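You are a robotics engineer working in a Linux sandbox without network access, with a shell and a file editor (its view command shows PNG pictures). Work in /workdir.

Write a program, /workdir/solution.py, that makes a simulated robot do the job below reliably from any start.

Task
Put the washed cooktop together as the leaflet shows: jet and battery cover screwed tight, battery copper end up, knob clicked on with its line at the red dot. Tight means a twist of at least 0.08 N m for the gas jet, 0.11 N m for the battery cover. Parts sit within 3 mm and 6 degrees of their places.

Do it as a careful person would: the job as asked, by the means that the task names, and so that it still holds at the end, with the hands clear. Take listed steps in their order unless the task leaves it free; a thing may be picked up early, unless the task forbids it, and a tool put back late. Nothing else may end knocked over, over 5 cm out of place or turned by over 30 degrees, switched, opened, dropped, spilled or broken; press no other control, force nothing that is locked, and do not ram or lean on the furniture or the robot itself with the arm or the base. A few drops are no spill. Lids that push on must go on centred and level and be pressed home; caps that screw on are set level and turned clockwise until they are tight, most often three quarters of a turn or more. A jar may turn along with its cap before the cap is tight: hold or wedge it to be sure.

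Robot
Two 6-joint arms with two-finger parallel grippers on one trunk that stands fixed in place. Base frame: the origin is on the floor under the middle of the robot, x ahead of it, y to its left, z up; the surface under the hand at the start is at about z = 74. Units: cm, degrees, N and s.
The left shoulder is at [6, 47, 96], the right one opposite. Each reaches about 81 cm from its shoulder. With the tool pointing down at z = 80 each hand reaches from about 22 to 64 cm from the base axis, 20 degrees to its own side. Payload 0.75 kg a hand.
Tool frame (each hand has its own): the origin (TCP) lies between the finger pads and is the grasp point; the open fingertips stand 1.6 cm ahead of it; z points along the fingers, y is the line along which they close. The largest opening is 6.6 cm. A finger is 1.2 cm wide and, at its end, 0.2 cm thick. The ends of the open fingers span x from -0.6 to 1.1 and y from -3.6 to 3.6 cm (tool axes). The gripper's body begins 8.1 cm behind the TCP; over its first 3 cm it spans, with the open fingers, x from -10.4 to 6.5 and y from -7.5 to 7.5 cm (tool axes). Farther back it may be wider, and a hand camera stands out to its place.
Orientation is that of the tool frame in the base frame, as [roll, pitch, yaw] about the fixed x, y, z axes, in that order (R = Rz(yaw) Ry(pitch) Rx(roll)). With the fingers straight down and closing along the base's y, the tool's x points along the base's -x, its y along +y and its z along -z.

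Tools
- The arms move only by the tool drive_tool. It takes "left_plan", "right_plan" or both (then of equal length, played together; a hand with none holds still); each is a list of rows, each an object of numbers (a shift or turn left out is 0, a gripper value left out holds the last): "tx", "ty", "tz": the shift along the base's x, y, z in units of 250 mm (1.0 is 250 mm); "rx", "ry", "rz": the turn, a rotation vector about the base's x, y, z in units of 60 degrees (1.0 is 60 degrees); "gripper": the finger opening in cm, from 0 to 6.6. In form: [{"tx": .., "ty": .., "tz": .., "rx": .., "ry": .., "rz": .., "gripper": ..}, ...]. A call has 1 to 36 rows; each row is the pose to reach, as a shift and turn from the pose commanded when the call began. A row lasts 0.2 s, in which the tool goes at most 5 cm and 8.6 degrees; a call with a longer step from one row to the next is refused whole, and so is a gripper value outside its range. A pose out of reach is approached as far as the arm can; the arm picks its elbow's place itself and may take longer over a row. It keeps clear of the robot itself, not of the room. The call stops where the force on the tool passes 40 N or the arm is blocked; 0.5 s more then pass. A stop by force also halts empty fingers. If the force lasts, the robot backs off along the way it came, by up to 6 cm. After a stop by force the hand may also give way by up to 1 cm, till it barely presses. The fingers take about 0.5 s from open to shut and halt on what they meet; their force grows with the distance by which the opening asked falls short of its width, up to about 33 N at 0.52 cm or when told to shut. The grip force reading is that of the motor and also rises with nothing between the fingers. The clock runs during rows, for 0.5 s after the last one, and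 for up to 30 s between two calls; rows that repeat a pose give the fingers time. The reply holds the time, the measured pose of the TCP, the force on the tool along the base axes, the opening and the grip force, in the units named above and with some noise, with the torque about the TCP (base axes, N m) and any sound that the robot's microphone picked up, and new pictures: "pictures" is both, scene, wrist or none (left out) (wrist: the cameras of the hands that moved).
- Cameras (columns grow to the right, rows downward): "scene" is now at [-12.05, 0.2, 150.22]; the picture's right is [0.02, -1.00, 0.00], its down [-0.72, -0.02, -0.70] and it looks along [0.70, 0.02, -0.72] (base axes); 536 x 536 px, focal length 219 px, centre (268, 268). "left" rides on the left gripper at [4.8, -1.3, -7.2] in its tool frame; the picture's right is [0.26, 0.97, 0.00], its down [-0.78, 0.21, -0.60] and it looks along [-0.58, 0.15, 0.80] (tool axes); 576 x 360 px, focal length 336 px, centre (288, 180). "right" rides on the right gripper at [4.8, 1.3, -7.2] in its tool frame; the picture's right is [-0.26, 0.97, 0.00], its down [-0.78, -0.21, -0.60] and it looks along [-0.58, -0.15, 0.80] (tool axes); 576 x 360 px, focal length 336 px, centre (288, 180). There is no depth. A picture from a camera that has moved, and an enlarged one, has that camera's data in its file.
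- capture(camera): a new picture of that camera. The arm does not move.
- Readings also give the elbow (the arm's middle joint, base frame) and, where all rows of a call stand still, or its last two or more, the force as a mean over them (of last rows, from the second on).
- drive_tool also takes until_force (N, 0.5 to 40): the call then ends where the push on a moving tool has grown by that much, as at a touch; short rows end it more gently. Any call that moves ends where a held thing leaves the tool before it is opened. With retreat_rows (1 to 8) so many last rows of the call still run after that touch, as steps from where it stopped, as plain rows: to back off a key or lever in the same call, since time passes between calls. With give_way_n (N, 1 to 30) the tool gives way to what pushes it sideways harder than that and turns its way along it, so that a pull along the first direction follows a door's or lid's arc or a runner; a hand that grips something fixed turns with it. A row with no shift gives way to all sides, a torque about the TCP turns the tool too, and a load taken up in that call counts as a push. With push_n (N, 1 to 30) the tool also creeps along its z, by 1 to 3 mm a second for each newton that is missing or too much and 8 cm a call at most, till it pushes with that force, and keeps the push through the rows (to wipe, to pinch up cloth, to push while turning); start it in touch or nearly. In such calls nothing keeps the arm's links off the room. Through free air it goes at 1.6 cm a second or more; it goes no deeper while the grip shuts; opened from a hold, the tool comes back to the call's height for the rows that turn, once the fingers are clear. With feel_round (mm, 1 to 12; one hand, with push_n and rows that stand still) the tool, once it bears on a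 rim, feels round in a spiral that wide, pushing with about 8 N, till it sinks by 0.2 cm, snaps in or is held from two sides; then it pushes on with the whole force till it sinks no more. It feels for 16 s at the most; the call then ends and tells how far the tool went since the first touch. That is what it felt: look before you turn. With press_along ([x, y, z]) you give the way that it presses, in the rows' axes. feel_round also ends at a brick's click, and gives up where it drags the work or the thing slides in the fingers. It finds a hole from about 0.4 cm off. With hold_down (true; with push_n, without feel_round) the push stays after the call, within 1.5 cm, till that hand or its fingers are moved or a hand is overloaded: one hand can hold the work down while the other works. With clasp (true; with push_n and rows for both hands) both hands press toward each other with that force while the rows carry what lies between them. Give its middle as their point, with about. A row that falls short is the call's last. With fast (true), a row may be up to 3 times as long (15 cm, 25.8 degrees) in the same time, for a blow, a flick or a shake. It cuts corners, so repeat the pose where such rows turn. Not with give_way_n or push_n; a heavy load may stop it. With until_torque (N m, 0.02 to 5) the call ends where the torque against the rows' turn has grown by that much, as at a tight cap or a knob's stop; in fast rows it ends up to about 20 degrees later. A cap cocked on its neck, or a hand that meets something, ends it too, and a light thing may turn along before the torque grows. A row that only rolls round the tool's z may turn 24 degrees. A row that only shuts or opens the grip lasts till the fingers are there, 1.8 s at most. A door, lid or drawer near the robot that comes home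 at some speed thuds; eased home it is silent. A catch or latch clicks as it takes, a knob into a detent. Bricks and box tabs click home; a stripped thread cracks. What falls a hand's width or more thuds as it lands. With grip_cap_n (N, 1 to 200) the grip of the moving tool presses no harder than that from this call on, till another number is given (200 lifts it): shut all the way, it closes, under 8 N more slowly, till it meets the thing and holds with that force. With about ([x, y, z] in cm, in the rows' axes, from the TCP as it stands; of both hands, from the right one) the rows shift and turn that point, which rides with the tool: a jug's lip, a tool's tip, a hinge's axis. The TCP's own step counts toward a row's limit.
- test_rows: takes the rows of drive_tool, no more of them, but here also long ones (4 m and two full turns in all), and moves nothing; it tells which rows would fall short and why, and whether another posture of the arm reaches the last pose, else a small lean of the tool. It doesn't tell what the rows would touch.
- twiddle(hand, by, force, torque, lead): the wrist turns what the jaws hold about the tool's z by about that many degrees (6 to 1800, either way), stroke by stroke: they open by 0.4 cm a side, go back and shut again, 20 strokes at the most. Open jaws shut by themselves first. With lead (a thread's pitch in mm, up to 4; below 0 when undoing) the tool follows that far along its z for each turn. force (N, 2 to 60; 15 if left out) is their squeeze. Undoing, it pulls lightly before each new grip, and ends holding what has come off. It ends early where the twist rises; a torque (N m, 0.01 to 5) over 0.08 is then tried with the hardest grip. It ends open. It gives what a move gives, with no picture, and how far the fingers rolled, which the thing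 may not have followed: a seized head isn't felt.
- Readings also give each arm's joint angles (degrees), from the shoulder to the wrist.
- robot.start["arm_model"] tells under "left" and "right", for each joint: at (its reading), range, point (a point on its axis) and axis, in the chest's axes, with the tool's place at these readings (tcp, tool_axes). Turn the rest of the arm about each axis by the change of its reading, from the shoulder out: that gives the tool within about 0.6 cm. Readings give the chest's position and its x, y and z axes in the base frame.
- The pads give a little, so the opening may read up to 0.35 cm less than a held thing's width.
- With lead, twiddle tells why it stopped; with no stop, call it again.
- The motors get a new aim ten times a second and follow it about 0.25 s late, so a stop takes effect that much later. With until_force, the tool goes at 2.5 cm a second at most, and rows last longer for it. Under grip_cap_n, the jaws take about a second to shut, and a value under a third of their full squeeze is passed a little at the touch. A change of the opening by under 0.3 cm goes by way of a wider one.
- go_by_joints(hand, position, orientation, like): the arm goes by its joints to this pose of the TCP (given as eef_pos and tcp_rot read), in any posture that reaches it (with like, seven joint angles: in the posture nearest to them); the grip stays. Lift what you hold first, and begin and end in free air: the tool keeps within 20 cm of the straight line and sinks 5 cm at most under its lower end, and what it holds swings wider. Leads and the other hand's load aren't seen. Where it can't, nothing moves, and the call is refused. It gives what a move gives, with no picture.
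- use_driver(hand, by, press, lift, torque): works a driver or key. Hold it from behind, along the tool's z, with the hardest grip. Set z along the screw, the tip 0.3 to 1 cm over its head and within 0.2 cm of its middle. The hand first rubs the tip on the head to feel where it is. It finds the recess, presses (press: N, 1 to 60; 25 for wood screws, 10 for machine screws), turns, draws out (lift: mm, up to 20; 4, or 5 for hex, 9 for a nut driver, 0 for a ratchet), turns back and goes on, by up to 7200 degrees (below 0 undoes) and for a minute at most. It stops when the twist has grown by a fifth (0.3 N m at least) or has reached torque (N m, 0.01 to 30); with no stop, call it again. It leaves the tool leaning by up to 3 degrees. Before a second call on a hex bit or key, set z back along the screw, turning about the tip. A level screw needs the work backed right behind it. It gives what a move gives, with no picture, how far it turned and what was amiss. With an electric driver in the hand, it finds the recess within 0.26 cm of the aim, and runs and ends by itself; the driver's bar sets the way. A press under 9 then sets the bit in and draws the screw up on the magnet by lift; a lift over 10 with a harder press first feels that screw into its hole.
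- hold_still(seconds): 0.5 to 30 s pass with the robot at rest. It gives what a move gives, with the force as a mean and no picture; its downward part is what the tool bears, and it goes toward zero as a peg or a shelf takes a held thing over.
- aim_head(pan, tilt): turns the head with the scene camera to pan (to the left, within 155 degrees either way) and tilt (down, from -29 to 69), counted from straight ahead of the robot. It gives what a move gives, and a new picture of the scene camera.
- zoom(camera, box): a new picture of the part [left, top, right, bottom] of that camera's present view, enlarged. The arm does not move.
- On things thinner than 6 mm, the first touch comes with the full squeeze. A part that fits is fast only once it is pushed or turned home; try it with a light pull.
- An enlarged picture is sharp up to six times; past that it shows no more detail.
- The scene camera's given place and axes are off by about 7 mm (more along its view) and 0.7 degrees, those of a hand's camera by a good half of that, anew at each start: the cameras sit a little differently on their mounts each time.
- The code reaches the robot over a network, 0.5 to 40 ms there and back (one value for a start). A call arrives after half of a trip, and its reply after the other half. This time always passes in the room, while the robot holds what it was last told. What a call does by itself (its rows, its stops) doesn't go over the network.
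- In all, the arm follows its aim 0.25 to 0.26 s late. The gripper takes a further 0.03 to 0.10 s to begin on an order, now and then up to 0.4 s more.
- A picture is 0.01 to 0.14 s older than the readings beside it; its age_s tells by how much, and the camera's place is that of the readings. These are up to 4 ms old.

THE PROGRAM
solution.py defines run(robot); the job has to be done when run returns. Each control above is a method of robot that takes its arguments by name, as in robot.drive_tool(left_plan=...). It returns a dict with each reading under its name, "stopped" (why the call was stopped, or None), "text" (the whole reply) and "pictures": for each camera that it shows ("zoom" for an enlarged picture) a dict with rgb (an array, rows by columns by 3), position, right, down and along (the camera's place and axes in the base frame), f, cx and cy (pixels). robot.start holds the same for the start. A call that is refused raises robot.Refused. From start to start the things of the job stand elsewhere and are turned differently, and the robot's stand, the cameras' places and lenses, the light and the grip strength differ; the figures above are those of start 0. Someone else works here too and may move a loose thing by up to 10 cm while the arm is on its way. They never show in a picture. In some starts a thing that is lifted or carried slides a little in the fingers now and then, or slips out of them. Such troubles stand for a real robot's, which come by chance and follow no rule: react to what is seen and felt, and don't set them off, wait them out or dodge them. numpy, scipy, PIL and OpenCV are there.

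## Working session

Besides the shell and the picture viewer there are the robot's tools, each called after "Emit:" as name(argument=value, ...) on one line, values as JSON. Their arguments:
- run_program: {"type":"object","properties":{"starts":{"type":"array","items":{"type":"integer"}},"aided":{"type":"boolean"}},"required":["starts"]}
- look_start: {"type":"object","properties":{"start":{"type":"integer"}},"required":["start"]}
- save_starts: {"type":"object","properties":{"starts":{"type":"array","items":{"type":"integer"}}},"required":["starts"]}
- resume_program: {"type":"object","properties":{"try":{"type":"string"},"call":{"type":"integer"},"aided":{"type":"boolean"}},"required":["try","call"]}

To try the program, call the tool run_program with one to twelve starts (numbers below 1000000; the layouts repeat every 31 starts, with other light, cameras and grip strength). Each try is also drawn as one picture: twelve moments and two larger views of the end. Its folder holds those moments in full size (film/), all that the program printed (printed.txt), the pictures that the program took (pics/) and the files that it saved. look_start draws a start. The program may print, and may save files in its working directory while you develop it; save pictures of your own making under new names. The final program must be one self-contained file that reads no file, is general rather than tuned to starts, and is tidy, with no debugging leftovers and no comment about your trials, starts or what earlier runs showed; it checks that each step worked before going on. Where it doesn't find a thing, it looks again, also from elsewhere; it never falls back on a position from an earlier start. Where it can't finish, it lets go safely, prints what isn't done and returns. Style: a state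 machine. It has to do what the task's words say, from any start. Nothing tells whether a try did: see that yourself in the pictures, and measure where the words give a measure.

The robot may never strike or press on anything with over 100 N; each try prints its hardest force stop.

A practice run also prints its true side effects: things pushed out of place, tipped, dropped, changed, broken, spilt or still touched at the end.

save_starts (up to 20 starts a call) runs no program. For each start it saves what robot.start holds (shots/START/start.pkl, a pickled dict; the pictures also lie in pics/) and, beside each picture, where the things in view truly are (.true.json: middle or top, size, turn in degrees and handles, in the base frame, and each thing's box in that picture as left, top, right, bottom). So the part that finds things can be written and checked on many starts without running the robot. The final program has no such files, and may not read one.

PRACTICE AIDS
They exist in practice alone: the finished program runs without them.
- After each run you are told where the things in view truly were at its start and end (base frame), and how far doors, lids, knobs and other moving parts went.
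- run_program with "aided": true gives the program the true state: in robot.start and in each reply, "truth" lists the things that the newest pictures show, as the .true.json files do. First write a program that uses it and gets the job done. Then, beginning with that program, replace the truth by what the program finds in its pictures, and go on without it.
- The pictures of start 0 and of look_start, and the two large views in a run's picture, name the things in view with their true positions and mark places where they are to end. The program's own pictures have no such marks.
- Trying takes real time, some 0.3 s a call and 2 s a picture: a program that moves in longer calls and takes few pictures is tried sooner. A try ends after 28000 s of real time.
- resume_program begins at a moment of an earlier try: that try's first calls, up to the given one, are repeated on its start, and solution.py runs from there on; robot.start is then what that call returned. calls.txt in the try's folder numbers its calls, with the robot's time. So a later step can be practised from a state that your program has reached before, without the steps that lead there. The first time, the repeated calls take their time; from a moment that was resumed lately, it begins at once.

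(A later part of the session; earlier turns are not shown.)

```bash
cd /workdir && cat src/d_vision.py src/g_scene.py
```

```text
# ---------------------------------------------------------------- pictures

DIRECTIONS = 8
COLOURS = ["dark", "brass", "copper", "blue", "white", "cream", "wood"]
FINE = 0.2      # the step of a close search
NO_SHIFT = np.zeros((1, 3))
CONTRAST = {CUP: 0.55, GUARD: 0.8}      # these have fainter edges than the other parts


def ramp(x, zero, one):
    return np.clip((x - zero) / (one - zero), 0, 1)


def given_place(picture):
    axes = np.column_stack([picture["right"], picture["down"], picture["along"]])
    return pose(Rotation.from_matrix(axes).as_matrix(), picture["position"])


class View:
    """A picture with its camera's pose, how that shows plain steel, and the robot's body then."""

    def __init__(self, picture, place, steel=None, body=()):
        self.rgb = np.asarray(picture["rgb"], np.float32)
        self.f, self.middle = picture["f"], np.array([picture["cx"], picture["cy"]])
        self.size = np.array(self.rgb.shape[1::-1])
        self.place, self.steel, self.body = place, steel, body

    @cached_property
    def halved(self):
        rgb = cv2.resize(self.rgb[:self.size[1] // 2 * 2, :self.size[0] // 2 * 2], None,
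                         fx=0.5, fy=0.5, interpolation=cv2.INTER_AREA)
        cx, cy = self.middle / 2
        return View(dict(rgb=rgb, f=self.f / 2, cx=cx, cy=cy), self.place, self.steel, self.body)

    def coarsened(self, point, step):
        """The view, shrunk till a step at that point is about three pixels long."""
        fine = step > 4 * self.pixel_size(point) and self.size.min() > 80
        return self.halved.coarsened(point, step) if fine else self

    @property
    def eye(self):
        return self.place[:3, 3]

    def carry(self, move):
        """Moves the view along with a thing in it that has moved since."""
        self.place, self.body = move @ self.place, [thing.at(move @ thing.pose) for thing in self.body]

    def project(self, points):
        p = (points - self.eye) @ self.place[:3, :3]
        return self.middle + self.f * p[..., :2] / np.maximum(p[..., 2:], 1e-3)

    def rays(self, pixels):
        flat = (np.asarray(pixels, float) - self.middle) / self.f
        return np.concatenate([flat, np.ones_like(flat[..., :1])], -1) @ self.place[:3, :3].T

    def on_level(self, pixels, z):
        rays = self.rays(pixels)
        return self.eye + rays * (z - self.eye[2]) / np.minimum(rays[..., 2:], -1e-3)

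    def shows(self, points, border=3):
        pixels = self.project(points)
        return ((pixels > border) & (pixels < self.size - border)).all(-1)

    def hides(self, points, things):
        return hidden(self.eye, points, [*things, *self.body])

    def pixel_size(self, point):
        return norm(point - self.eye) / self.f

    def read(self, image, pixels, *layer):
        x, y = np.moveaxis(np.clip(pixels, 0, self.size - 1).astype(int), -1, 0)
        return image[(*layer, y, x)]

    @cached_property
    def smooth(self):
        return cv2.GaussianBlur(self.rgb, (0, 0), 0.7)

    @cached_property
    def edge_maps(self):
        """For each direction, how clearly an edge with that normal passes near each pixel."""
        image = np.log(cv2.GaussianBlur(self.rgb, (0, 0), 1.0) + 12)
        gx, gy = cv2.Sobel(image, -1, 1, 0) / 8, cv2.Sobel(image, -1, 0, 1) / 8
        xx, xy, yy = (gx * gx).sum(2), (gx * gy).sum(2), (gy * gy).sum(2)
        maps = []
        for angle in np.arange(DIRECTIONS) * np.pi / DIRECTIONS:
            c, s = float(np.cos(angle)), float(np.sin(angle))
            across = np.maximum(c * c * xx + 2 * c * s * xy + s * s * yy, 0)
            clear = np.maximum(np.sqrt(across) - np.sqrt(np.maximum(xx + yy - across, 0)), 0)
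            clear = cv2.dilate(clear / (clear + 0.06), np.ones((3, 3), np.uint8))
            clear = cv2.GaussianBlur(clear, (0, 0), 1.2)
            maps.append(clear - 0.5 * cv2.blur(clear, (25, 25)))
        return np.array(maps)

    @cached_property
    def colour_maps(self):
        """For each of COLOURS, how well each pixel goes with it."""
        r, g, b = np.moveaxis(np.log((self.smooth + 4) / (self.steel + 4)), -1, 0)
        red, yellow, light = r - g, g - b, np.maximum(np.maximum(r, g), b)
        return np.array([
            ramp(light, -0.5, -0.85) * ramp(np.abs(yellow), 0.6, 0.3),
            ramp(yellow, 0.4, 0.6) * ramp(red - 0.3 * yellow, 0.22, 0.12),
            ramp(red, 0.33, 0.42) * ramp(red - 0.3 * yellow, 0.12, 0.22),
            ramp(yellow, -0.08, -0.2) * ramp(light, -1.9, -1.5),
            ramp(light, -1.0, -0.6) * ramp(yellow, 0.13, 0.03),
            ramp(light, -0.8, -0.4) * ramp(np.abs(yellow - 0.1), 0.1, 0.05),
            ramp(np.abs(red - 0.28), 0.15, 0.08) * ramp(np.abs(yellow - 0.31), 0.22, 0.12)])

    def covered(self, things):
        """A mask of the pixels that the things and the robot take up."""
        mask = np.zeros(self.size[::-1], np.uint8)
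        for thing in [*things, *self.body]:
            triangles = apply(thing.pose, thing.shape.triangles)
            ahead = ((triangles - self.eye) @ self.place[:3, 2]).min(1) > 0.5
            for triangle in self.project(triangles[ahead]).astype(np.int32):
                cv2.fillConvexPoly(mask, triangle, 1)
        return cv2.dilate(mask, np.ones((5, 5), np.uint8)) > 0

    def edges_near(self, pixels, normals, reach):
        """How far along each normal the four clearest edges lie; infinite where there are fewer."""
        offsets = np.arange(-reach - 1.5, reach + 1.51, 0.5)
        line = pixels[:, None] + offsets[:, None] * normals[:, None] - 0.5
        sideways = normals[:, None, ::-1] * (1.5, -1.5)
        colours = sum(cv2.remap(self.smooth, (line + k * sideways).astype(np.float32), None,
                                cv2.INTER_LINEAR, borderMode=cv2.BORDER_REPLICATE)
                      for k in (-1, 0, 1)) / 3
        slope = norm(colours[:, 4:] - colours[:, :-4]) / 3.46
        before, here, after = slope[:, :-2], slope[:, 1:-1], slope[:, 2:]
        strength = here / (colours[:, 3:-3].mean(2) + 25) * ((here > before) & (here >= after))
        found = offsets[3:-3] + (before - after) / np.minimum(before - 2 * here + after, -1e-9) / 4
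        best = np.argsort(-strength, 1)[:, :4]
        found, strength = np.take_along_axis(found, best, 1), np.take_along_axis(strength, best, 1)
        return np.where(strength > np.maximum(0.012, strength[:, :1] / 4), found, np.inf)


def outline(view, thing, others, count):
    """Points on the thing's edges that the view shows, with their normals in the picture."""
    ends, faces, sharp = thing.shape.edges
    eye = apply(inverse(thing.pose), view.eye)
    facing = (thing.shape.normals[faces] * (eye - ends[:, :1])).sum(2) > 0
    rim = facing[:, 0] != facing[:, 1]
    ends = apply(thing.pose, ends[rim | (sharp & facing[:, 0])])
    lengths = view.f * norm(unit(ends[:, 1] - view.eye) - unit(ends[:, 0] - view.eye))
    total = np.r_[0, np.cumsum(lengths)]
    marks = np.arange(1.0, total[-1], max(total[-1] / (5 * count), 2.0))
    edge = np.searchsorted(total, marks) - 1
    along = ends[edge, 1] - ends[edge, 0]
    points = ends[edge, 0] + along * ((marks - total[edge]) / lengths[edge])[:, None]
    keep = np.flatnonzero(view.shows(points))
    keep = keep[::len(keep) // (2 * count) + 1]
    keep = keep[~view.hides(points[keep], [thing, *others])]
    points, along = points[keep], along[keep]
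    tangent = unit(view.project(points + 1e-3 * along) - view.project(points))
    return points, tangent[:, ::-1] * (-1, 1)


def surface(view, thing, others):
    """Points on the thing's surface that the view shows, their colours, and the share not hidden."""
    points, faces = thing.shape.skin
    points, normals = apply(thing.pose, points), thing.shape.normals[faces] @ thing.pose[:3, :3].T
    facing = np.flatnonzero((normals * unit(view.eye - points)).sum(1) > 0.3)
    facing = facing[~hidden(view.eye, points[facing], [thing])]
    shown = facing[view.shows(points[facing])]
    shown = shown[~view.hides(points[shown], others)]
    return points[shown], thing.shape.colours[faces[shown]], len(shown) / max(len(facing), 1)


@dataclass
class Fit:
    pose: np.ndarray
    agreement: float        # the share of the visible outline that lies on edges in the pictures
    information: np.ndarray


def refine(thing, views, others, spread, frame=None, reaches=(6, 4, 3, 2)):
    """Moves a thing till its edges lie on those in the pictures.

    `spread` is how far it is expected to be off, as a shift and a turn in `frame`.
    """
    frame = pose(at=thing.pose[:3, 3]) if frame is None else frame
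    prior = np.diag(1 / np.square(spread))
    moved, fit = np.zeros(6), Fit(thing.pose, 0.0, np.zeros((6, 6)))
    for reach in reaches:
        slopes, offsets = [], []
        for view in views:
            points, normals = outline(view, thing.at(fit.pose), others, 200)
            if len(points) < 8:
                continue
            p = apply(inverse(view.place), points)
            slope = np.c_[normals, -(normals * p[:, :2]).sum(1) / p[:, 2]] * view.f / p[:, 2:]
            slope = slope @ view.place[:3, :3].T @ frame[:3, :3]
            arms = apply(inverse(frame), points) - moved[:3]
            slopes.append(np.c_[slope, np.radians(np.cross(arms, slope))])
            offsets.append(view.edges_near(view.project(points), normals, reach))
        if not slopes:
            break
        slopes, offsets = np.concatenate(slopes), np.minimum(np.concatenate(offsets), 1e3)
        step = np.zeros(6)
        for scale in np.geomspace(max(reach / 1.5, 1), max(reach / 5, 0.8), 8):
            misses = offsets - (slopes @ step)[:, None]
            misses = np.take_along_axis(misses, np.abs(misses).argmin(1)[:, None], 1)[:, 0]
            weighted = slopes.T / (1 + (misses / scale) ** 2) ** 2 / 9
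            information = weighted @ slopes
            step += np.linalg.solve(information + prior, weighted @ misses - prior @ (moved + step))
        moved += step
        fit = Fit(frame @ from_twist(moved) @ inverse(frame) @ thing.pose,
                  float(np.mean(np.abs(misses) < 1.2)), information)
    return fit


def edge_scores(view, thing, others, shifts, count=60):
    """For each shift of the thing, how well its outline meets edges in the picture."""
    points, normals = outline(view, thing, others, count)
    if len(points) < 8:
        return np.zeros(len(shifts))
    layer = np.round(np.arctan2(normals[:, 1], normals[:, 0]) / np.pi * DIRECTIONS).astype(int)
    pixels = view.project(points + shifts[:, None])
    return view.read(view.edge_maps, pixels, layer % DIRECTIONS).mean(1).clip(0)


def likeness(views, thing, others, step, shifts=NO_SHIFT):
    """For each shift of the thing, how well the views go with its edges and its colours."""
    total, shares = np.zeros(len(shifts)), 0
    for view in views:
        view = view.coarsened(thing.centre, step)
        points, colours, share = surface(view, thing, others)
        fits, weights = 0, 0
        for layer, colour in enumerate(COLOURS):
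            coloured = points[colours == colour]
            if len(coloured):
                pixels = view.project(coloured[::len(coloured) // 40 + 1] + shifts[:, None])
                fits += len(coloured) ** 0.5 * view.read(view.colour_maps, pixels, layer).mean(1)
                weights += len(coloured) ** 0.5
        if weights:
            total += share * edge_scores(view, thing, others, shifts) * fits / weights
            shares += share
    return total / max(shares, 0.5) / CONTRAST.get(thing.shape, 1)


def snap(views, guesses, others, reach, spread, frame=None, step=None):
    """The thing as it goes best with the views, and how well, starting from several guesses.

    Each guess is tried at shifts of up to `reach`, along the axes of `frame` that are free to move.
    """
    step = step or guesses[0].shape.radius / 8
    axes = np.eye(3) if frame is None else frame[:3, :3]
    shifts = corners(*[steps(limit, step) for limit in reach]) @ axes.T
    ranked = []
    for guess in guesses:
        scores = likeness(views, guess, others, step, shifts)
        ranked.append((scores.max(), guess.at(pose(at=shifts[scores.argmax()]) @ guess.pose)))
    ranked.sort(key=lambda pair: -pair[0])
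    results = []
    for score, thing in ranked[:6]:
        if score < 0.7 * ranked[0][0]:
            break
        widest = np.clip(step / min(view.pixel_size(thing.centre) for view in views), 3, 16)
        reaches = np.round(np.geomspace(widest, 2, 4 if widest < 8 else 6))
        fit = refine(thing, views, others, spread, frame, reaches)
        thing = thing.at(fit.pose)
        results.append((thing, np.sqrt(fit.agreement * likeness(views, thing, others, step / 2)[0])))
    return max(results, key=lambda pair: pair[1])


def confirm(views, thing, others, reach, spread, frame=None):
    """As `snap`, for a thing whose pose is nearly known: a shift needs good evidence."""
    near, far = (snap(views, [thing], others, limits, spread, frame, FINE) for limits in ((0, 0, 0), reach))
    return far if far[1] > near[1] + 0.05 else near


def line_up(view, thing, angle, spread):
    """Fits a large thing in one view whose camera may be turned by up to `angle` from its pose."""
    middle = view.eye + view.place[:3, 2] * norm(thing.centre - view.eye)
    frame, distance = pose(view.place[:3, :3], middle), norm(middle - view.eye)
    across = steps(distance * np.radians(angle), 3 * distance / view.f)
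    shifts = corners(across, across, [0]) @ frame[:3, :3].T
    best = (-1, None)
    for roll, depth in product(steps(angle / 2, 2.5), steps(angle / 4, 1.2)):
        T = frame @ shift(z=depth) @ turn(2, roll) @ inverse(frame) @ thing.pose
        scores = edge_scores(view, thing.at(T), [], shifts, 100)
        if scores.max() > best[0]:
            best = (scores.max(), pose(at=shifts[scores.argmax()]) @ T)
    return refine(thing.at(best[1]), [view], [], spread, reaches=(12, 8, 6, 4, 3, 2))


def register(view, landmark, others, point):
    """Corrects a view's pose by a known thing that it shows round a point; tells how well that went."""
    fit = refine(landmark, [view], others, [0.15, 0.15, 0.15, 0.3, 0.3, 0.3], pose(at=point))
    view.place = landmark.pose @ inverse(fit.pose) @ view.place
    return fit.agreement


def plate_colour(view, cooktop):
    points = apply(cooktop, corners(np.linspace(-17, 10, 14), np.linspace(-11, 11, 12), [0.02]))
    points = points[view.shows(points)]
    return np.median(view.read(view.smooth, view.project(points[~view.hides(points, [])])), 0)


# ---------------------------------------------------------------- what stands on the table

ON_A_LEVEL = np.array([2, 2, 0.01, 0.01, 0.01, 10])    # how far a thing that stands flat may be off
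LYING_LOOSE = np.array([1, 1, 0.15, 5, 5, 15])         # and one that may lean on something
JUST_SEEN = np.array([0.12, 0.12, 0.05, 1, 1, 1.5])     # and one that was measured a moment ago
CLEAR, LIKELY, FAINT = 0.56, 0.42, 0.33     # scores that tell a part: sought, expected, just seen


def resting(shape, rest, place):
    """The shape in one of its rests, with its middle over a place, at every heading that matters."""
    alike = shape.round and abs(rest[2, 2]) > 0.99
    middle = apply(rest, shape.centre)
    rest = shift(-middle[0], -middle[1]) @ rest
    return [Thing(shape, pose(at=place) @ turn(2, angle) @ rest)
            for angle in ([0] if alike else range(0, 360, 30 if shape is CAP else 15))]


def find_on_level(view, shape, place, reach, yaws, others=()):
    """Looks for a large thing that stands somewhere round a place, by its edges alone."""
    step = 3 * view.pixel_size(place[:3, 3])
    shifts = corners(steps(reach[0], step), steps(reach[1], step), [0])
    best = (0, place)
    for yaw in yaws:
        T = place @ turn(2, yaw)
        scores = edge_scores(view, Thing(shape, T), others, shifts, 100)
        if scores.max() > best[0]:
            best = (scores.max(), pose(at=shifts[scores.argmax()]) @ T)
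    return refine(Thing(shape, best[1]), [view], others, ON_A_LEVEL, reaches=(8, 6, 4, 3, 2))


class Scene:
    """The things on the table, as far as they are known."""

    def __init__(self, cooktop):
        self.cooktop = Thing(COOKTOP, cooktop)
        self.trays = []
        self.furniture = [Thing(TABLE, shift(z=TABLE_TOP)), Thing(TRUNK, np.eye(4))]
        self.loose, self.fitted = [], []
        self.mistaken = []      # sightings that a closer look did not bear out

    @property
    def things(self):
        foot = Thing(COOKTOP_FOOT, self.cooktop.pose)
        return [self.cooktop, foot, *self.trays, *self.furniture, *self.loose, *self.fitted]

    def without(self, part):
        return [thing for thing in self.things if thing is not part]

    def place_of(self, step):
        return self.cooktop.pose @ step.place

    def rise_for(self, part):
        """How far a part has to go straight up to be free of what is round it."""
        return 4.0 if part.shape in (SUPPORT, BATTERY) else 2.5

    def floor(self, point):
        """The height of the level that a thing at this point stands on."""
        x, y, _ = apply(inverse(self.cooktop.pose), point)
        if -18.5 < x < 11.5 and abs(y) < 12.5:
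            return self.cooktop.pose[2, 3]
        for tray in self.trays:
            x, y, _ = apply(inverse(tray.pose), point)
            if abs(x) < 16 and abs(y) < 15.5:
                return TABLE_TOP + TRAY_FLOOR
        return TABLE_TOP

    def free_spots(self, shape, side):
        """Level places on one side of the cooktop with room for a part, the roomiest first."""
        grid = apply(self.cooktop.pose, corners(np.arange(-16, 9, 2), side * np.arange(20, 54, 2), [0]))
        grid[:, 2] = [self.floor(point) for point in grid]
        ring = np.c_[np.cos(np.arange(12) * np.pi / 6), np.sin(np.arange(12) * np.pi / 6), np.zeros(12)]
        things = [thing for thing in self.things if thing.shape is not TABLE]
        for margin in (5, 3, 1):
            around = np.concatenate([ring * radius for radius in np.arange(0.5, shape.radius + margin)])
            free = [spot for spot in grid if gaps_to(things, spot + around + 0.8 * UP, 1).min() > 0.6]
            yield from sorted(free, key=lambda spot: norm(spot[:2] - (42, 30 * side)))[:1]

    def spots(self, view, shape, others):
        """Places under those patches of the shape's colour that no known thing accounts for."""
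        colours = set(shape.colours) & set(COLOURS[:4]) or {"white"}
        patch = sum(view.colour_maps[COLOURS.index(colour)] for colour in colours)
        alike = [thing for thing in others if thing.shape not in (TRAY, RACK_TRAY, TABLE, WALL)]
        if shape is CUP or "brass" in colours:
            alike = [thing for thing in alike if thing.shape is not COOKTOP]
        grid = np.stack(np.meshgrid(*map(np.arange, view.size)), -1)
        x, y, _ = np.moveaxis(apply(inverse(self.cooktop.pose), view.on_level(grid, TABLE_TOP)), -1, 0)
        patch = patch * ~view.covered(alike) * ((x > -23.5) & (x < 40) & (np.abs(y) < 62))
        size = shape.radius / view.pixel_size(view.on_level(view.size / 2, TABLE_TOP))
        density = cv2.GaussianBlur(patch.astype(np.float32), (0, 0), min(size / 2, 30))
        places = []
        while len(places) < 8 and density.max() > 0.06:
            pixel = cv2.minMaxLoc(density)[3]
            cv2.circle(density, pixel, int(1.2 * size) + 2, 0, -1)
            for level in (self.cooktop.pose[2, 3], TABLE_TOP + TRAY_FLOOR):
                point = view.on_level(pixel, level + shape.centre[2])
                if abs(self.floor(point) - level) < 1:
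                    places.append(np.r_[point[:2], self.floor(point)])
        return places

    def search(self, view, shape, rests):
        """The best match for a part of this shape in a view, and its likeness."""
        others, best = self.things, (None, 0.0)
        reach = (0.8 * shape.radius + 0.3,) * 2 + (0,)
        for place in self.spots(view, shape, others):
            near = [thing for thing in others
                    if thing.shape.radius > 10 or norm(thing.centre - place) < 25]
            guesses = [guess for rest in rests for guess in resting(shape, rest, place)]
            thing, score = snap([view], guesses, near, reach, ON_A_LEVEL)
            if score > best[1] and self.has_room_for(thing):
                best = (thing, score)
        return best

    def has_room_for(self, part, overlap=0.6):
        taken = self.loose + self.fitted + [thing for thing in self.mistaken if thing.shape is part.shape]
        gaps = gaps_to(taken, part.probes, 1)
        clear = gaps.min() > -0.3 and np.mean(gaps < 0.15) < 0.25
        return clear and gaps_to(self.things, part.probes, 1).min() > -overlap

    def look_closer(self, views, part):
        """A part as close views show it, and how well; if need be, in another rest than was thought."""
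        shape, others = part.shape, self.without(part)
        floor = np.r_[part.centre[:2], self.floor(part.centre)]
        best = confirm(views, part, others, (1, 1, 0), LYING_LOOSE)
        for rest in shape.rests:
            if best[1] < CLEAR - 0.05 or shape in (CAP, KNOB) and tilt(rest) < 40:
                rough, _ = snap(views, resting(shape, rest, floor), others, (1, 1, 0), LYING_LOOSE)
                match = confirm(views, rough, others, (0.6, 0.6, 0), LYING_LOOSE)
                best = max(best, match, key=lambda match: match[1])
        return best

    def find_cooktop(self, view, others=()):
        """Follows the cooktop, with what is fitted to it; tells whether it has been moved."""
        old = self.cooktop.pose
        fit = find_on_level(view, COOKTOP, old, (11, 11), steps(9, 3), [*self.fitted, *others])
        moved = fit.agreement > 0.6 and norm(difference(fit.pose, old) / (1, 1, 1, 4, 4, 4)) > 0.15
        if moved:
            self.cooktop = self.cooktop.at(fit.pose)
            self.fitted = [part.at(fit.pose @ inverse(old) @ part.pose) for part in self.fitted]
        return moved

    def find_furniture(self, wide, left, right):
        """Finds the trays, the leaflet and the wall in the head's views."""
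        on_table = shift(z=-PLATE_HEIGHT) @ self.cooktop.pose
        self.trays, self.furniture = [], self.furniture[:2]
        for view, shape, y in ((left, TRAY, 31), (right, RACK_TRAY, -31)):
            fit = find_on_level(view, shape, on_table @ shift(-4, y), (12, 10), steps(15, 2.5), self.things)
            self.trays += [Thing(shape, fit.pose)] if fit.agreement > 0.4 else []
        fit = find_on_level(wide, LEAFLET, on_table @ shift(24), (14, 14), steps(24, 2), self.things)
        self.furniture += [Thing(LEAFLET, fit.pose)] if fit.agreement > 0.6 else []
        fit = find_on_level(wide, TABLE_EDGE, on_table @ shift(15, -66), (0, 12), steps(9, 1), self.things)
        self.furniture += [Thing(WALL, fit.pose @ shift(y=3))] if fit.agreement > 0.4 else []

    @property
    def racked(self):
        """The pan supports as they would stand in their rack."""
        racks = [tray.pose for tray in self.trays if tray.shape is RACK_TRAY]
        return [Thing(SUPPORT, rack @ slot) for rack, slot in product(racks, RACK_SLOTS)]

    def find_expected(self, views, guesses):
        """Adds those of some guessed parts that the views bear out."""
        for guess in guesses:
            others = self.things + [other for other in guesses if norm(other.centre - guess.centre) > 2]
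            if self.has_room_for(guess, 1.0):
                part, score = max((snap([view], [guess], others, (0.4, 0.4, 0), (.3, .3, .01, 1, 1, 2), step=0.3)
                                   for view in views), key=lambda match: match[1])
                self.loose += [part] if score > CLEAR - 0.1 else []

    def find_parts(self, views, wanted, upset=False, least=CLEAR):
        """Adds what the views show of the wanted shapes, the clearest first; `upset` allows any rest."""

        def search(shape):
            rests = [rest for rest in shape.rests if upset or tilt(rest) < 40]
            return max((self.search(view, shape, rests) for view in views),
                       key=lambda match: match[1], default=(None, 0))

        wanted = list(wanted)
        for shapes in ([GUARD], set(wanted) - {GUARD}):
            matches = {shape: search(shape) for shape in shapes if shape in wanted}
            while matches:
                shape = max(matches, key=lambda shape: matches[shape][1])
                part, score = matches.pop(shape)
                if score < least:
                    break
                if self.has_room_for(part):
                    self.loose.append(part)
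                    wanted.remove(shape)
                if shape in wanted:
                    matches[shape] = search(shape)
```

```bash
cd /workdir && cat src/e_arm.py src/f_calib.py
```

```text
# ---------------------------------------------------------------- arms

JOINT_LOW = np.array([-170, -98, 28, -168, 6, -168])
JOINT_HIGH = np.array([170, 70.1, 165, 168, 121, 168])
JOINT_PLAY = np.array([0.08, 0.80, 0.22, 0.16, 0.16, 0.16])   # a joint trails its command by this
JOINT_SAG = np.array([0, -1.0, -0.4, 0, 0, 0])                # and rests this far beyond it
JOINT_SWEEP = np.array([1.0, 1.0, 0.7, 0.3, 0.35, 0.15])      # cm that the hand moves for a degree
WIDEST = 6.6


class Trouble(Exception):
    """A step did not go as it should."""


class Chain:
    """The kinematics of an arm, as its motors reckon them."""

    def __init__(self, model, chest):
        points = np.array(model["point"])
        self.shoulder = points[1] + chest
        self.upper, self.fore = norm(points[3] - points[1]), norm(points[5] - points[3])
        self.hand = norm(np.array(model["tcp"]) - points[5])
        self.crook = np.degrees(np.arccos(np.clip(self.fore / self.upper, 0, 1)))

    def links(self, q):
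        """The poses of the upper arm, the forearm and the tool, each with z along it."""
        upper = pose(at=self.shoulder) @ turn(2, q[0]) @ turn(1, q[1] + self.crook)
        fore = upper @ shift(z=self.upper) @ turn(1, q[2] - self.crook)
        tool = fore @ shift(z=self.fore) @ turn(2, q[3]) @ turn(1, q[4]) @ turn(2, q[5])
        return upper, fore, tool @ shift(z=self.hand)

    def tool(self, q):
        return self.links(q)[2]

    def joints(self, T):
        wrist = T[:3, 3] - self.hand * T[:3, 2] - self.shoulder
        a, b = self.upper, self.fore
        bend = np.arccos(np.clip((wrist @ wrist - a * a - b * b) / (2 * a * b), -1, 1))
        drop = np.arctan2(norm(wrist[:2]), wrist[2]) - np.arctan2(b * np.sin(bend), a + b * np.cos(bend))
        swing, drop, bend = heading(wrist), np.degrees(drop), np.degrees(bend)
        M = (turn(2, swing) @ turn(1, drop + bend)).T @ T
        rest = np.arctan2(M[1, 2], M[0, 2]), np.arccos(min(M[2, 2], 1)), np.arctan2(M[2, 1], -M[2, 0])
        return np.r_[swing, drop - self.crook, bend + self.crook, np.degrees(rest)]


def allowed(q):
    return bool(((q >= JOINT_LOW) & (q <= JOINT_HIGH)).all())


def taken_up(lag, ways):
    """The lags of joints that turn in some directions: at least their play."""
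    return np.where((ways * JOINT_PLAY - lag) * ways > 0, ways * JOINT_PLAY, lag)


def unloaded(lag):
    return np.clip(lag, -1.25 * JOINT_PLAY, 1.25 * JOINT_PLAY)


class Arm:
    """One arm with its hand and camera. Its poses are true ones, by way of its calibration."""

    def __init__(self, rig, side):
        self.rig, self.side = rig, side
        self.outward = 1 if side == "left" else -1
        self.chain = Chain(rig.reply["arm_model"][side], np.array(rig.reply["chest position"]))
        self.palm = palm_shape(-self.outward)
        picture = rig.reply["pictures"][side]
        self.given_mount = inverse(self.read_pose()) @ given_place(picture)
        self.lens = {key: picture[key] for key in ("f", "cx", "cy")}
        self.aim = self.q       # the posture that the arm would settle in if it had no play
        self.steel = None
        self.shunned = []       # tool poses in which the present step has had trouble
        self.set_errors(np.zeros(18))
        self.parked = self.joints_for(shift(30, 46 * self.outward, 104) @ leaning(0, 10))

    def set_errors(self, errors):
        """Takes on errors of the joints' zeros, of the camera's mount and of the arm's footing."""
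        at = pose(at=self.chain.shoulder)
        self.zeros, self.mount = errors[:6], self.given_mount @ from_twist(errors[6:12])
        self.footing = at @ from_twist(errors[12:]) @ inverse(at)

    def reading(self, name):
        return self.rig.reply[f"{self.side}_{name}"]

    def read_pose(self):
        turned = Rotation.from_euler("xyz", self.reading("tcp_rot"), degrees=True)
        return pose(turned.as_matrix(), self.reading("eef_pos"))

    @property
    def q(self):
        return self.chain.joints(self.read_pose())

    @property
    def opening(self):
        return float(np.clip(self.reading("grip_width"), 0, WIDEST))

    @property
    def tool(self):
        return self.tool_at(self.q)

    @property
    def is_parked(self):
        return np.abs(self.q - self.parked).max() < 4

    def tool_at(self, q):
        return self.footing @ self.chain.tool(q + self.zeros)

    def joints_for(self, T):
        return self.chain.joints(inverse(self.footing) @ T) - self.zeros

    def reaches(self, T):
        return allowed(self.joints_for(T))

    def fingers(self, T=None, opening=None):
        T = self.tool if T is None else T
        opening = round(self.opening if opening is None else opening, 2)
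        return [Thing(finger_shape(opening), T), Thing(knuckle_shape(opening), T)]

    def body(self, q=None):
        """The arm and its hand as things, but for the fingers."""
        upper, fore, tool = self.chain.links((self.q if q is None else q) + self.zeros)
        return [Thing(shape, self.footing @ T)
                for shape, T in ((self.palm, tool), (LINK, fore), (LINK, upper))]

    def whole(self):
        return self.fingers() + self.body()

    def send(self, shifts, **options):
        """Plays rows, each a shift and turn from the present command, and maybe an opening."""
        scale = dict(tx=25, ty=25, tz=25, rx=60, ry=60, rz=60, gripper=1)
        rows = [{key: float(value / scale[key]) for key, value in zip(scale, row)} for row in shifts]
        return self.rig.call("drive_tool", **{f"{self.side}_plan": rows}, **options)

    def follow(self, path, opening=None, pushing=False, **options):
        """Leads the joints along at most 28 postures, taking up their play on the way.

        With `pushing`, the command stays as far ahead of the arm as it has got by now.
        """
        last, stretch, rows = self.q, np.zeros(6), [np.zeros(6)]
        command = self.chain.tool(self.aim + JOINT_SAG)
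        lag = self.aim - last if pushing else unloaded(self.aim - last)
        for q in path:
            move = np.where(np.abs(q - last) > 0.06, q - last, 0)
            lag = taken_up(lag, np.sign(move))
            last, stretch = last + move, move + stretch * (move * stretch >= 0)
            row = difference(self.chain.tool(q + lag + JOINT_SAG), command)
            count = int(max(norm((row - rows[-1]).reshape(2, 3)) / (4.9, 8.4))) + 1
            rows += list(np.linspace(rows[-1], row, count + 1)[1:])
        rows = [row if opening is None else np.r_[row, opening] for row in rows[1:]]
        reply = self.send(rows + rows[-1:], **options)
        short, way = path[-1] - self.q, np.sign(stretch)
        lag = taken_up(short + lag, way * ((stretch - short) * way > 0.1))
        self.aim = self.q + (-JOINT_SAG if reply["stopped"] else lag if pushing else unloaded(lag))
        return reply["stopped"]

    def move(self, path, opening=None, pushing=False):
        stopped = self.follow(path, opening, pushing)
        if stopped:
            raise Trouble(f"the {self.side} arm was stopped: {stopped}")

    def travel(self, postures, opening=None):
        """Goes through some postures in free air, gathering and losing speed gently."""
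        postures = np.array([self.q, *postures])
        fine = np.concatenate([np.linspace(a, b, 16, endpoint=False)
                               for a, b in zip(postures, postures[1:])] + [postures[-1:]])
        tools = [self.chain.tool(q) for q in fine]
        moves = [difference(a, b) for a, b in zip(tools, tools[1:])]
        costs = [max(norm(move[:3]) / 2.8, norm(move[3:]) / 5.5, np.abs(dq).max() / 8.0, 1e-6)
                 for move, dq in zip(moves, np.diff(fine, axis=0))]
        total = np.r_[0, np.cumsum(costs)]
        count = int(total[-1]) + 3
        speeds = np.minimum(np.minimum(np.arange(1, count + 1), np.arange(count, 0, -1)), 2.5)
        marks = np.cumsum(speeds) / speeds.sum() * total[-1]
        path = np.array([np.interp(marks, total, joint) for joint in fine.T]).T
        for piece in np.array_split(path, -(-count // 28)):
            self.move(piece, opening)

    def slide(self, goal, step=0.7):
        """Takes the tool straight to a pose nearby."""
        start = self.tool
        move = difference(goal, start)
        count = min(int(max(norm(move[:3]) / step, norm(move[3:]) / 3)) + 1, 28)
        self.move([self.joints_for(displaced(start, move * (k + 1) / count)) for k in range(count)])

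    def steering(self, tip, shoulder=True):
        """The matrix from a small move of a frame that rides on the tool to the joints' moves.

        The wrist does as much as it can, since it has less play than shoulder and elbow.
        """
        q, here = self.q, self.tool @ tip
        weights = np.diag(1 / np.array([0.03, 0.03, 0.06, 1, 1, 1]))
        slopes = [100 * difference(self.tool_at(q + dq) @ tip, here) for dq in np.eye(6) / 100]
        sparing = np.diag([0, 3 if shoulder else 1000, 2, 0, 0, 0])
        return np.linalg.pinv(np.r_[weights @ np.transpose(slopes), sparing])[:, :6] @ weights

    def nudge(self, wanted, tip, pushing=False):
        """Makes a small shift and turn of a frame that rides on the tool."""
        dq = self.steering(tip) @ wanted
        if dq[1] * (self.aim - self.q)[1] < 0 and abs(dq[1]) < 0.17:
            dq = self.steering(tip, shoulder=False) @ wanted
        self.move([self.q + dq], pushing=pushing)

    def circle(self, tip, radius):
        """Takes a frame that rides on the tool round a small level circle, keeping the push."""
        steering = self.steering(tip, shoulder=False)[:, :2]
        ring = [turn(2, angle)[:2, 0] * radius for angle in range(0, 390, 30)] + [np.zeros(2)]
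        self.move([self.q + steering @ point for point in ring], pushing=True)

    def settle(self, goal, tip=np.eye(4), within=0.08):
        """Corrects the arm's sag and play till a frame that rides on the tool is at its goal."""
        if norm(difference(goal, self.tool @ tip) / (0.8, 0.8, 0.8, 4, 4, 4)) > 1:
            self.slide(goal @ inverse(tip))
        asked, start = np.zeros(3), self.tool @ tip
        for attempt in range(8):
            error = difference(goal, self.tool @ tip)
            held_up = norm(asked - difference(self.tool @ tip, start)[:3]) > 1.3
            if held_up or norm(error / (1, 1, 2, 25, 25, 25)) < within * (1 + 0.1 * attempt):
                break
            self.nudge(0.8 * error, tip)
            asked += 0.8 * error[:3]

    def advance(self, goal, tip=np.eye(4), away=UP, mouth=0.0, slack=np.inf):
        """Takes a frame that rides on the tool along a line to its goal, or till it bears on something.

        It stops to centre just before the distance `mouth`, and feels for the way in if it is held
        up by more than `slack`. Returns how far from the goal it stays.
        """
        short, pauses, radii = 0.0, 0, [0.15, 0.25, 0.35]
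        while True:
            error = difference(goal, self.tool @ tip)
            left, step = -error[:3] @ away, 0.0
            error[:3] += left * away
            if left < 0.06 or short > 0.55 and (left < slack or not radii):
                return left
            if short > 0.55:
                self.circle(tip, radii.pop(0))
            else:
                if 0 < left - mouth < 0.45 and norm(error[:3]) > 0.07 and pauses < 4 * bool(mouth):
                    pauses += 1
                else:
                    step = 0.2 if short > 0.15 else min(left + 0.03, 0.5 if left - mouth > 1.5 else 0.3)
                self.nudge(0.7 * error - np.r_[step * away, 0, 0, 0], tip, pushing=True)
            gained = left - difference(self.tool @ tip, goal)[:3] @ away
            short = 0.0 if gained > 0.15 else max(short + step - gained, 0)

    def swing(self, point, angle, **options):
        """Turns the tool about the upright through a point; tells why it was stopped, if it was."""
        axis, start = pose(at=point), self.tool
        return self.follow([self.joints_for(axis @ turn(2, part) @ inverse(axis) @ start)
                            for part in np.linspace(0, angle, int(abs(angle) / 5) + 2)[1:]], **options)

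    def grip(self, opening):
        for _ in range(3):
            stopped = self.send([[0, 0, 0, 0, 0, 0, opening]] * 2)["stopped"]
            if stopped:
                self.aim = self.q - JOINT_SAG
            elif self.opening > opening - 0.3:
                return
        raise Trouble(f"the {self.side} hand's fingers are held up")

    def look(self, target=None, radius=None):
        """A picture of the hand's camera, enlarged round a target if there is one."""
        return self.rig.look(self.side, self.lens, lambda: self.tool @ self.mount, self.steel,
                             target, radius)


class Rig:
    """The robot, and the newest readings that it gave."""

    def __init__(self, robot):
        self.robot, self.reply, self.sounds = robot, dict(robot.start), []
        self.left, self.right = Arm(self, "left"), Arm(self, "right")
        self.arms = (self.left, self.right)

    def other(self, arm):
        return self.left if arm is self.right else self.right

    def call(self, control, **arguments):
        try:
            reply = getattr(self.robot, control)(**arguments)
        except self.robot.Refused as refusal:
            raise Trouble(f"the robot refused: {refusal}")
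        self.reply.update(reply)
        self.sounds += re.findall(r"\w+", " ".join(re.findall(r"heard: (.*)", reply["text"])))
        return reply

    def look(self, camera, lens, place, steel, target=None, radius=None):
        """A view by a camera, enlarged round a target if a radius is given."""
        box = None
        if radius:
            p = apply(inverse(place()), target)
            middle = np.array([lens["cx"], lens["cy"]])
            share = max(lens["f"] * radius * norm(p) / p[2] ** 2 / middle[1], 1 / 6)
            if p[2] > 0 and share < 0.9:
                half = middle * share
                at = np.clip(middle + lens["f"] * p[:2] / p[2], half, 2 * middle - half)
                box = [round(float(edge), 2) for edge in np.r_[at - half, at + half]]
        if box:
            picture = self.call("zoom", camera=camera, box=box)["pictures"]["zoom"]
        else:
            picture = self.call("capture", camera=camera)["pictures"][camera]
        return View(picture, place(), steel, self.left.whole() + self.right.whole())


# ---------------------------------------------------------------- calibration

# How far an arm's joint zeros, camera mount and footing are expected to be off.
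ARM_ERRORS = np.array([2.5] * 6 + [0.4] * 3 + [0.35] * 3 + [0.1, 0.1, 0.3, 0.3, 0.3, 0.1])
# Views of the cooktop that tell those errors apart: azimuth, lean, roll, distance.
CALIBRATION_VIEWS = [(0, 10, 0, 26), (0, 10, 50, 20), (-45, 45, 50, 36), (45, 45, 50, 36),
                     (45, 45, 100, 27), (45, 30, -50, 27), (0, 10, -100, 20), (0, 45, -100, 36),
                     (-45, 45, -100, 27)]


def viewpoint(arm, target, azimuth, lean, roll, distance):
    """The tool pose that has a target in view just beyond the fingertips.

    The azimuth counts from the way from the shoulder to the target, positive towards the middle.
    """
    T = leaning(heading(target - arm.chain.shoulder) - arm.outward * azimuth, lean)
    T = T @ turn(2, -arm.outward * roll)
    camera = T @ arm.mount
    return pose(at=target - apply(camera, distance * unit(np.array([0, -0.3, 1])))) @ T


@dataclass
class Sighting:
    """The cooktop as a hand camera saw it from one posture."""
    arm: Arm
    q: np.ndarray
    seen: np.ndarray
    weights: np.ndarray


def calibrate(arms, sightings, cooktop):
    """Sets the arms' errors that fit the sightings; returns the cooktop's pose and the misfits."""

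    def unpack(x):
        for arm, errors in zip(arms, x[3:].reshape(len(arms), -1)):
            arm.set_errors(errors)
        return displaced(cooktop, np.array([x[0], x[1], 0, 0, 0, x[2]]))

    def misfits(x):
        T = unpack(x)
        return np.array([s.weights @ difference(s.arm.tool_at(s.q) @ s.arm.mount @ s.seen, T)
                         for s in sightings])

    spread = np.r_[3.0, 3.0, 3.0, np.tile(ARM_ERRORS, len(arms))]
    x = least_squares(lambda x: np.r_[misfits(x).ravel(), x / spread], np.zeros(len(spread)),
                      loss="soft_l1", f_scale=2.0, x_scale=spread, max_nfev=30).x
    return unpack(x), norm(misfits(x))
```

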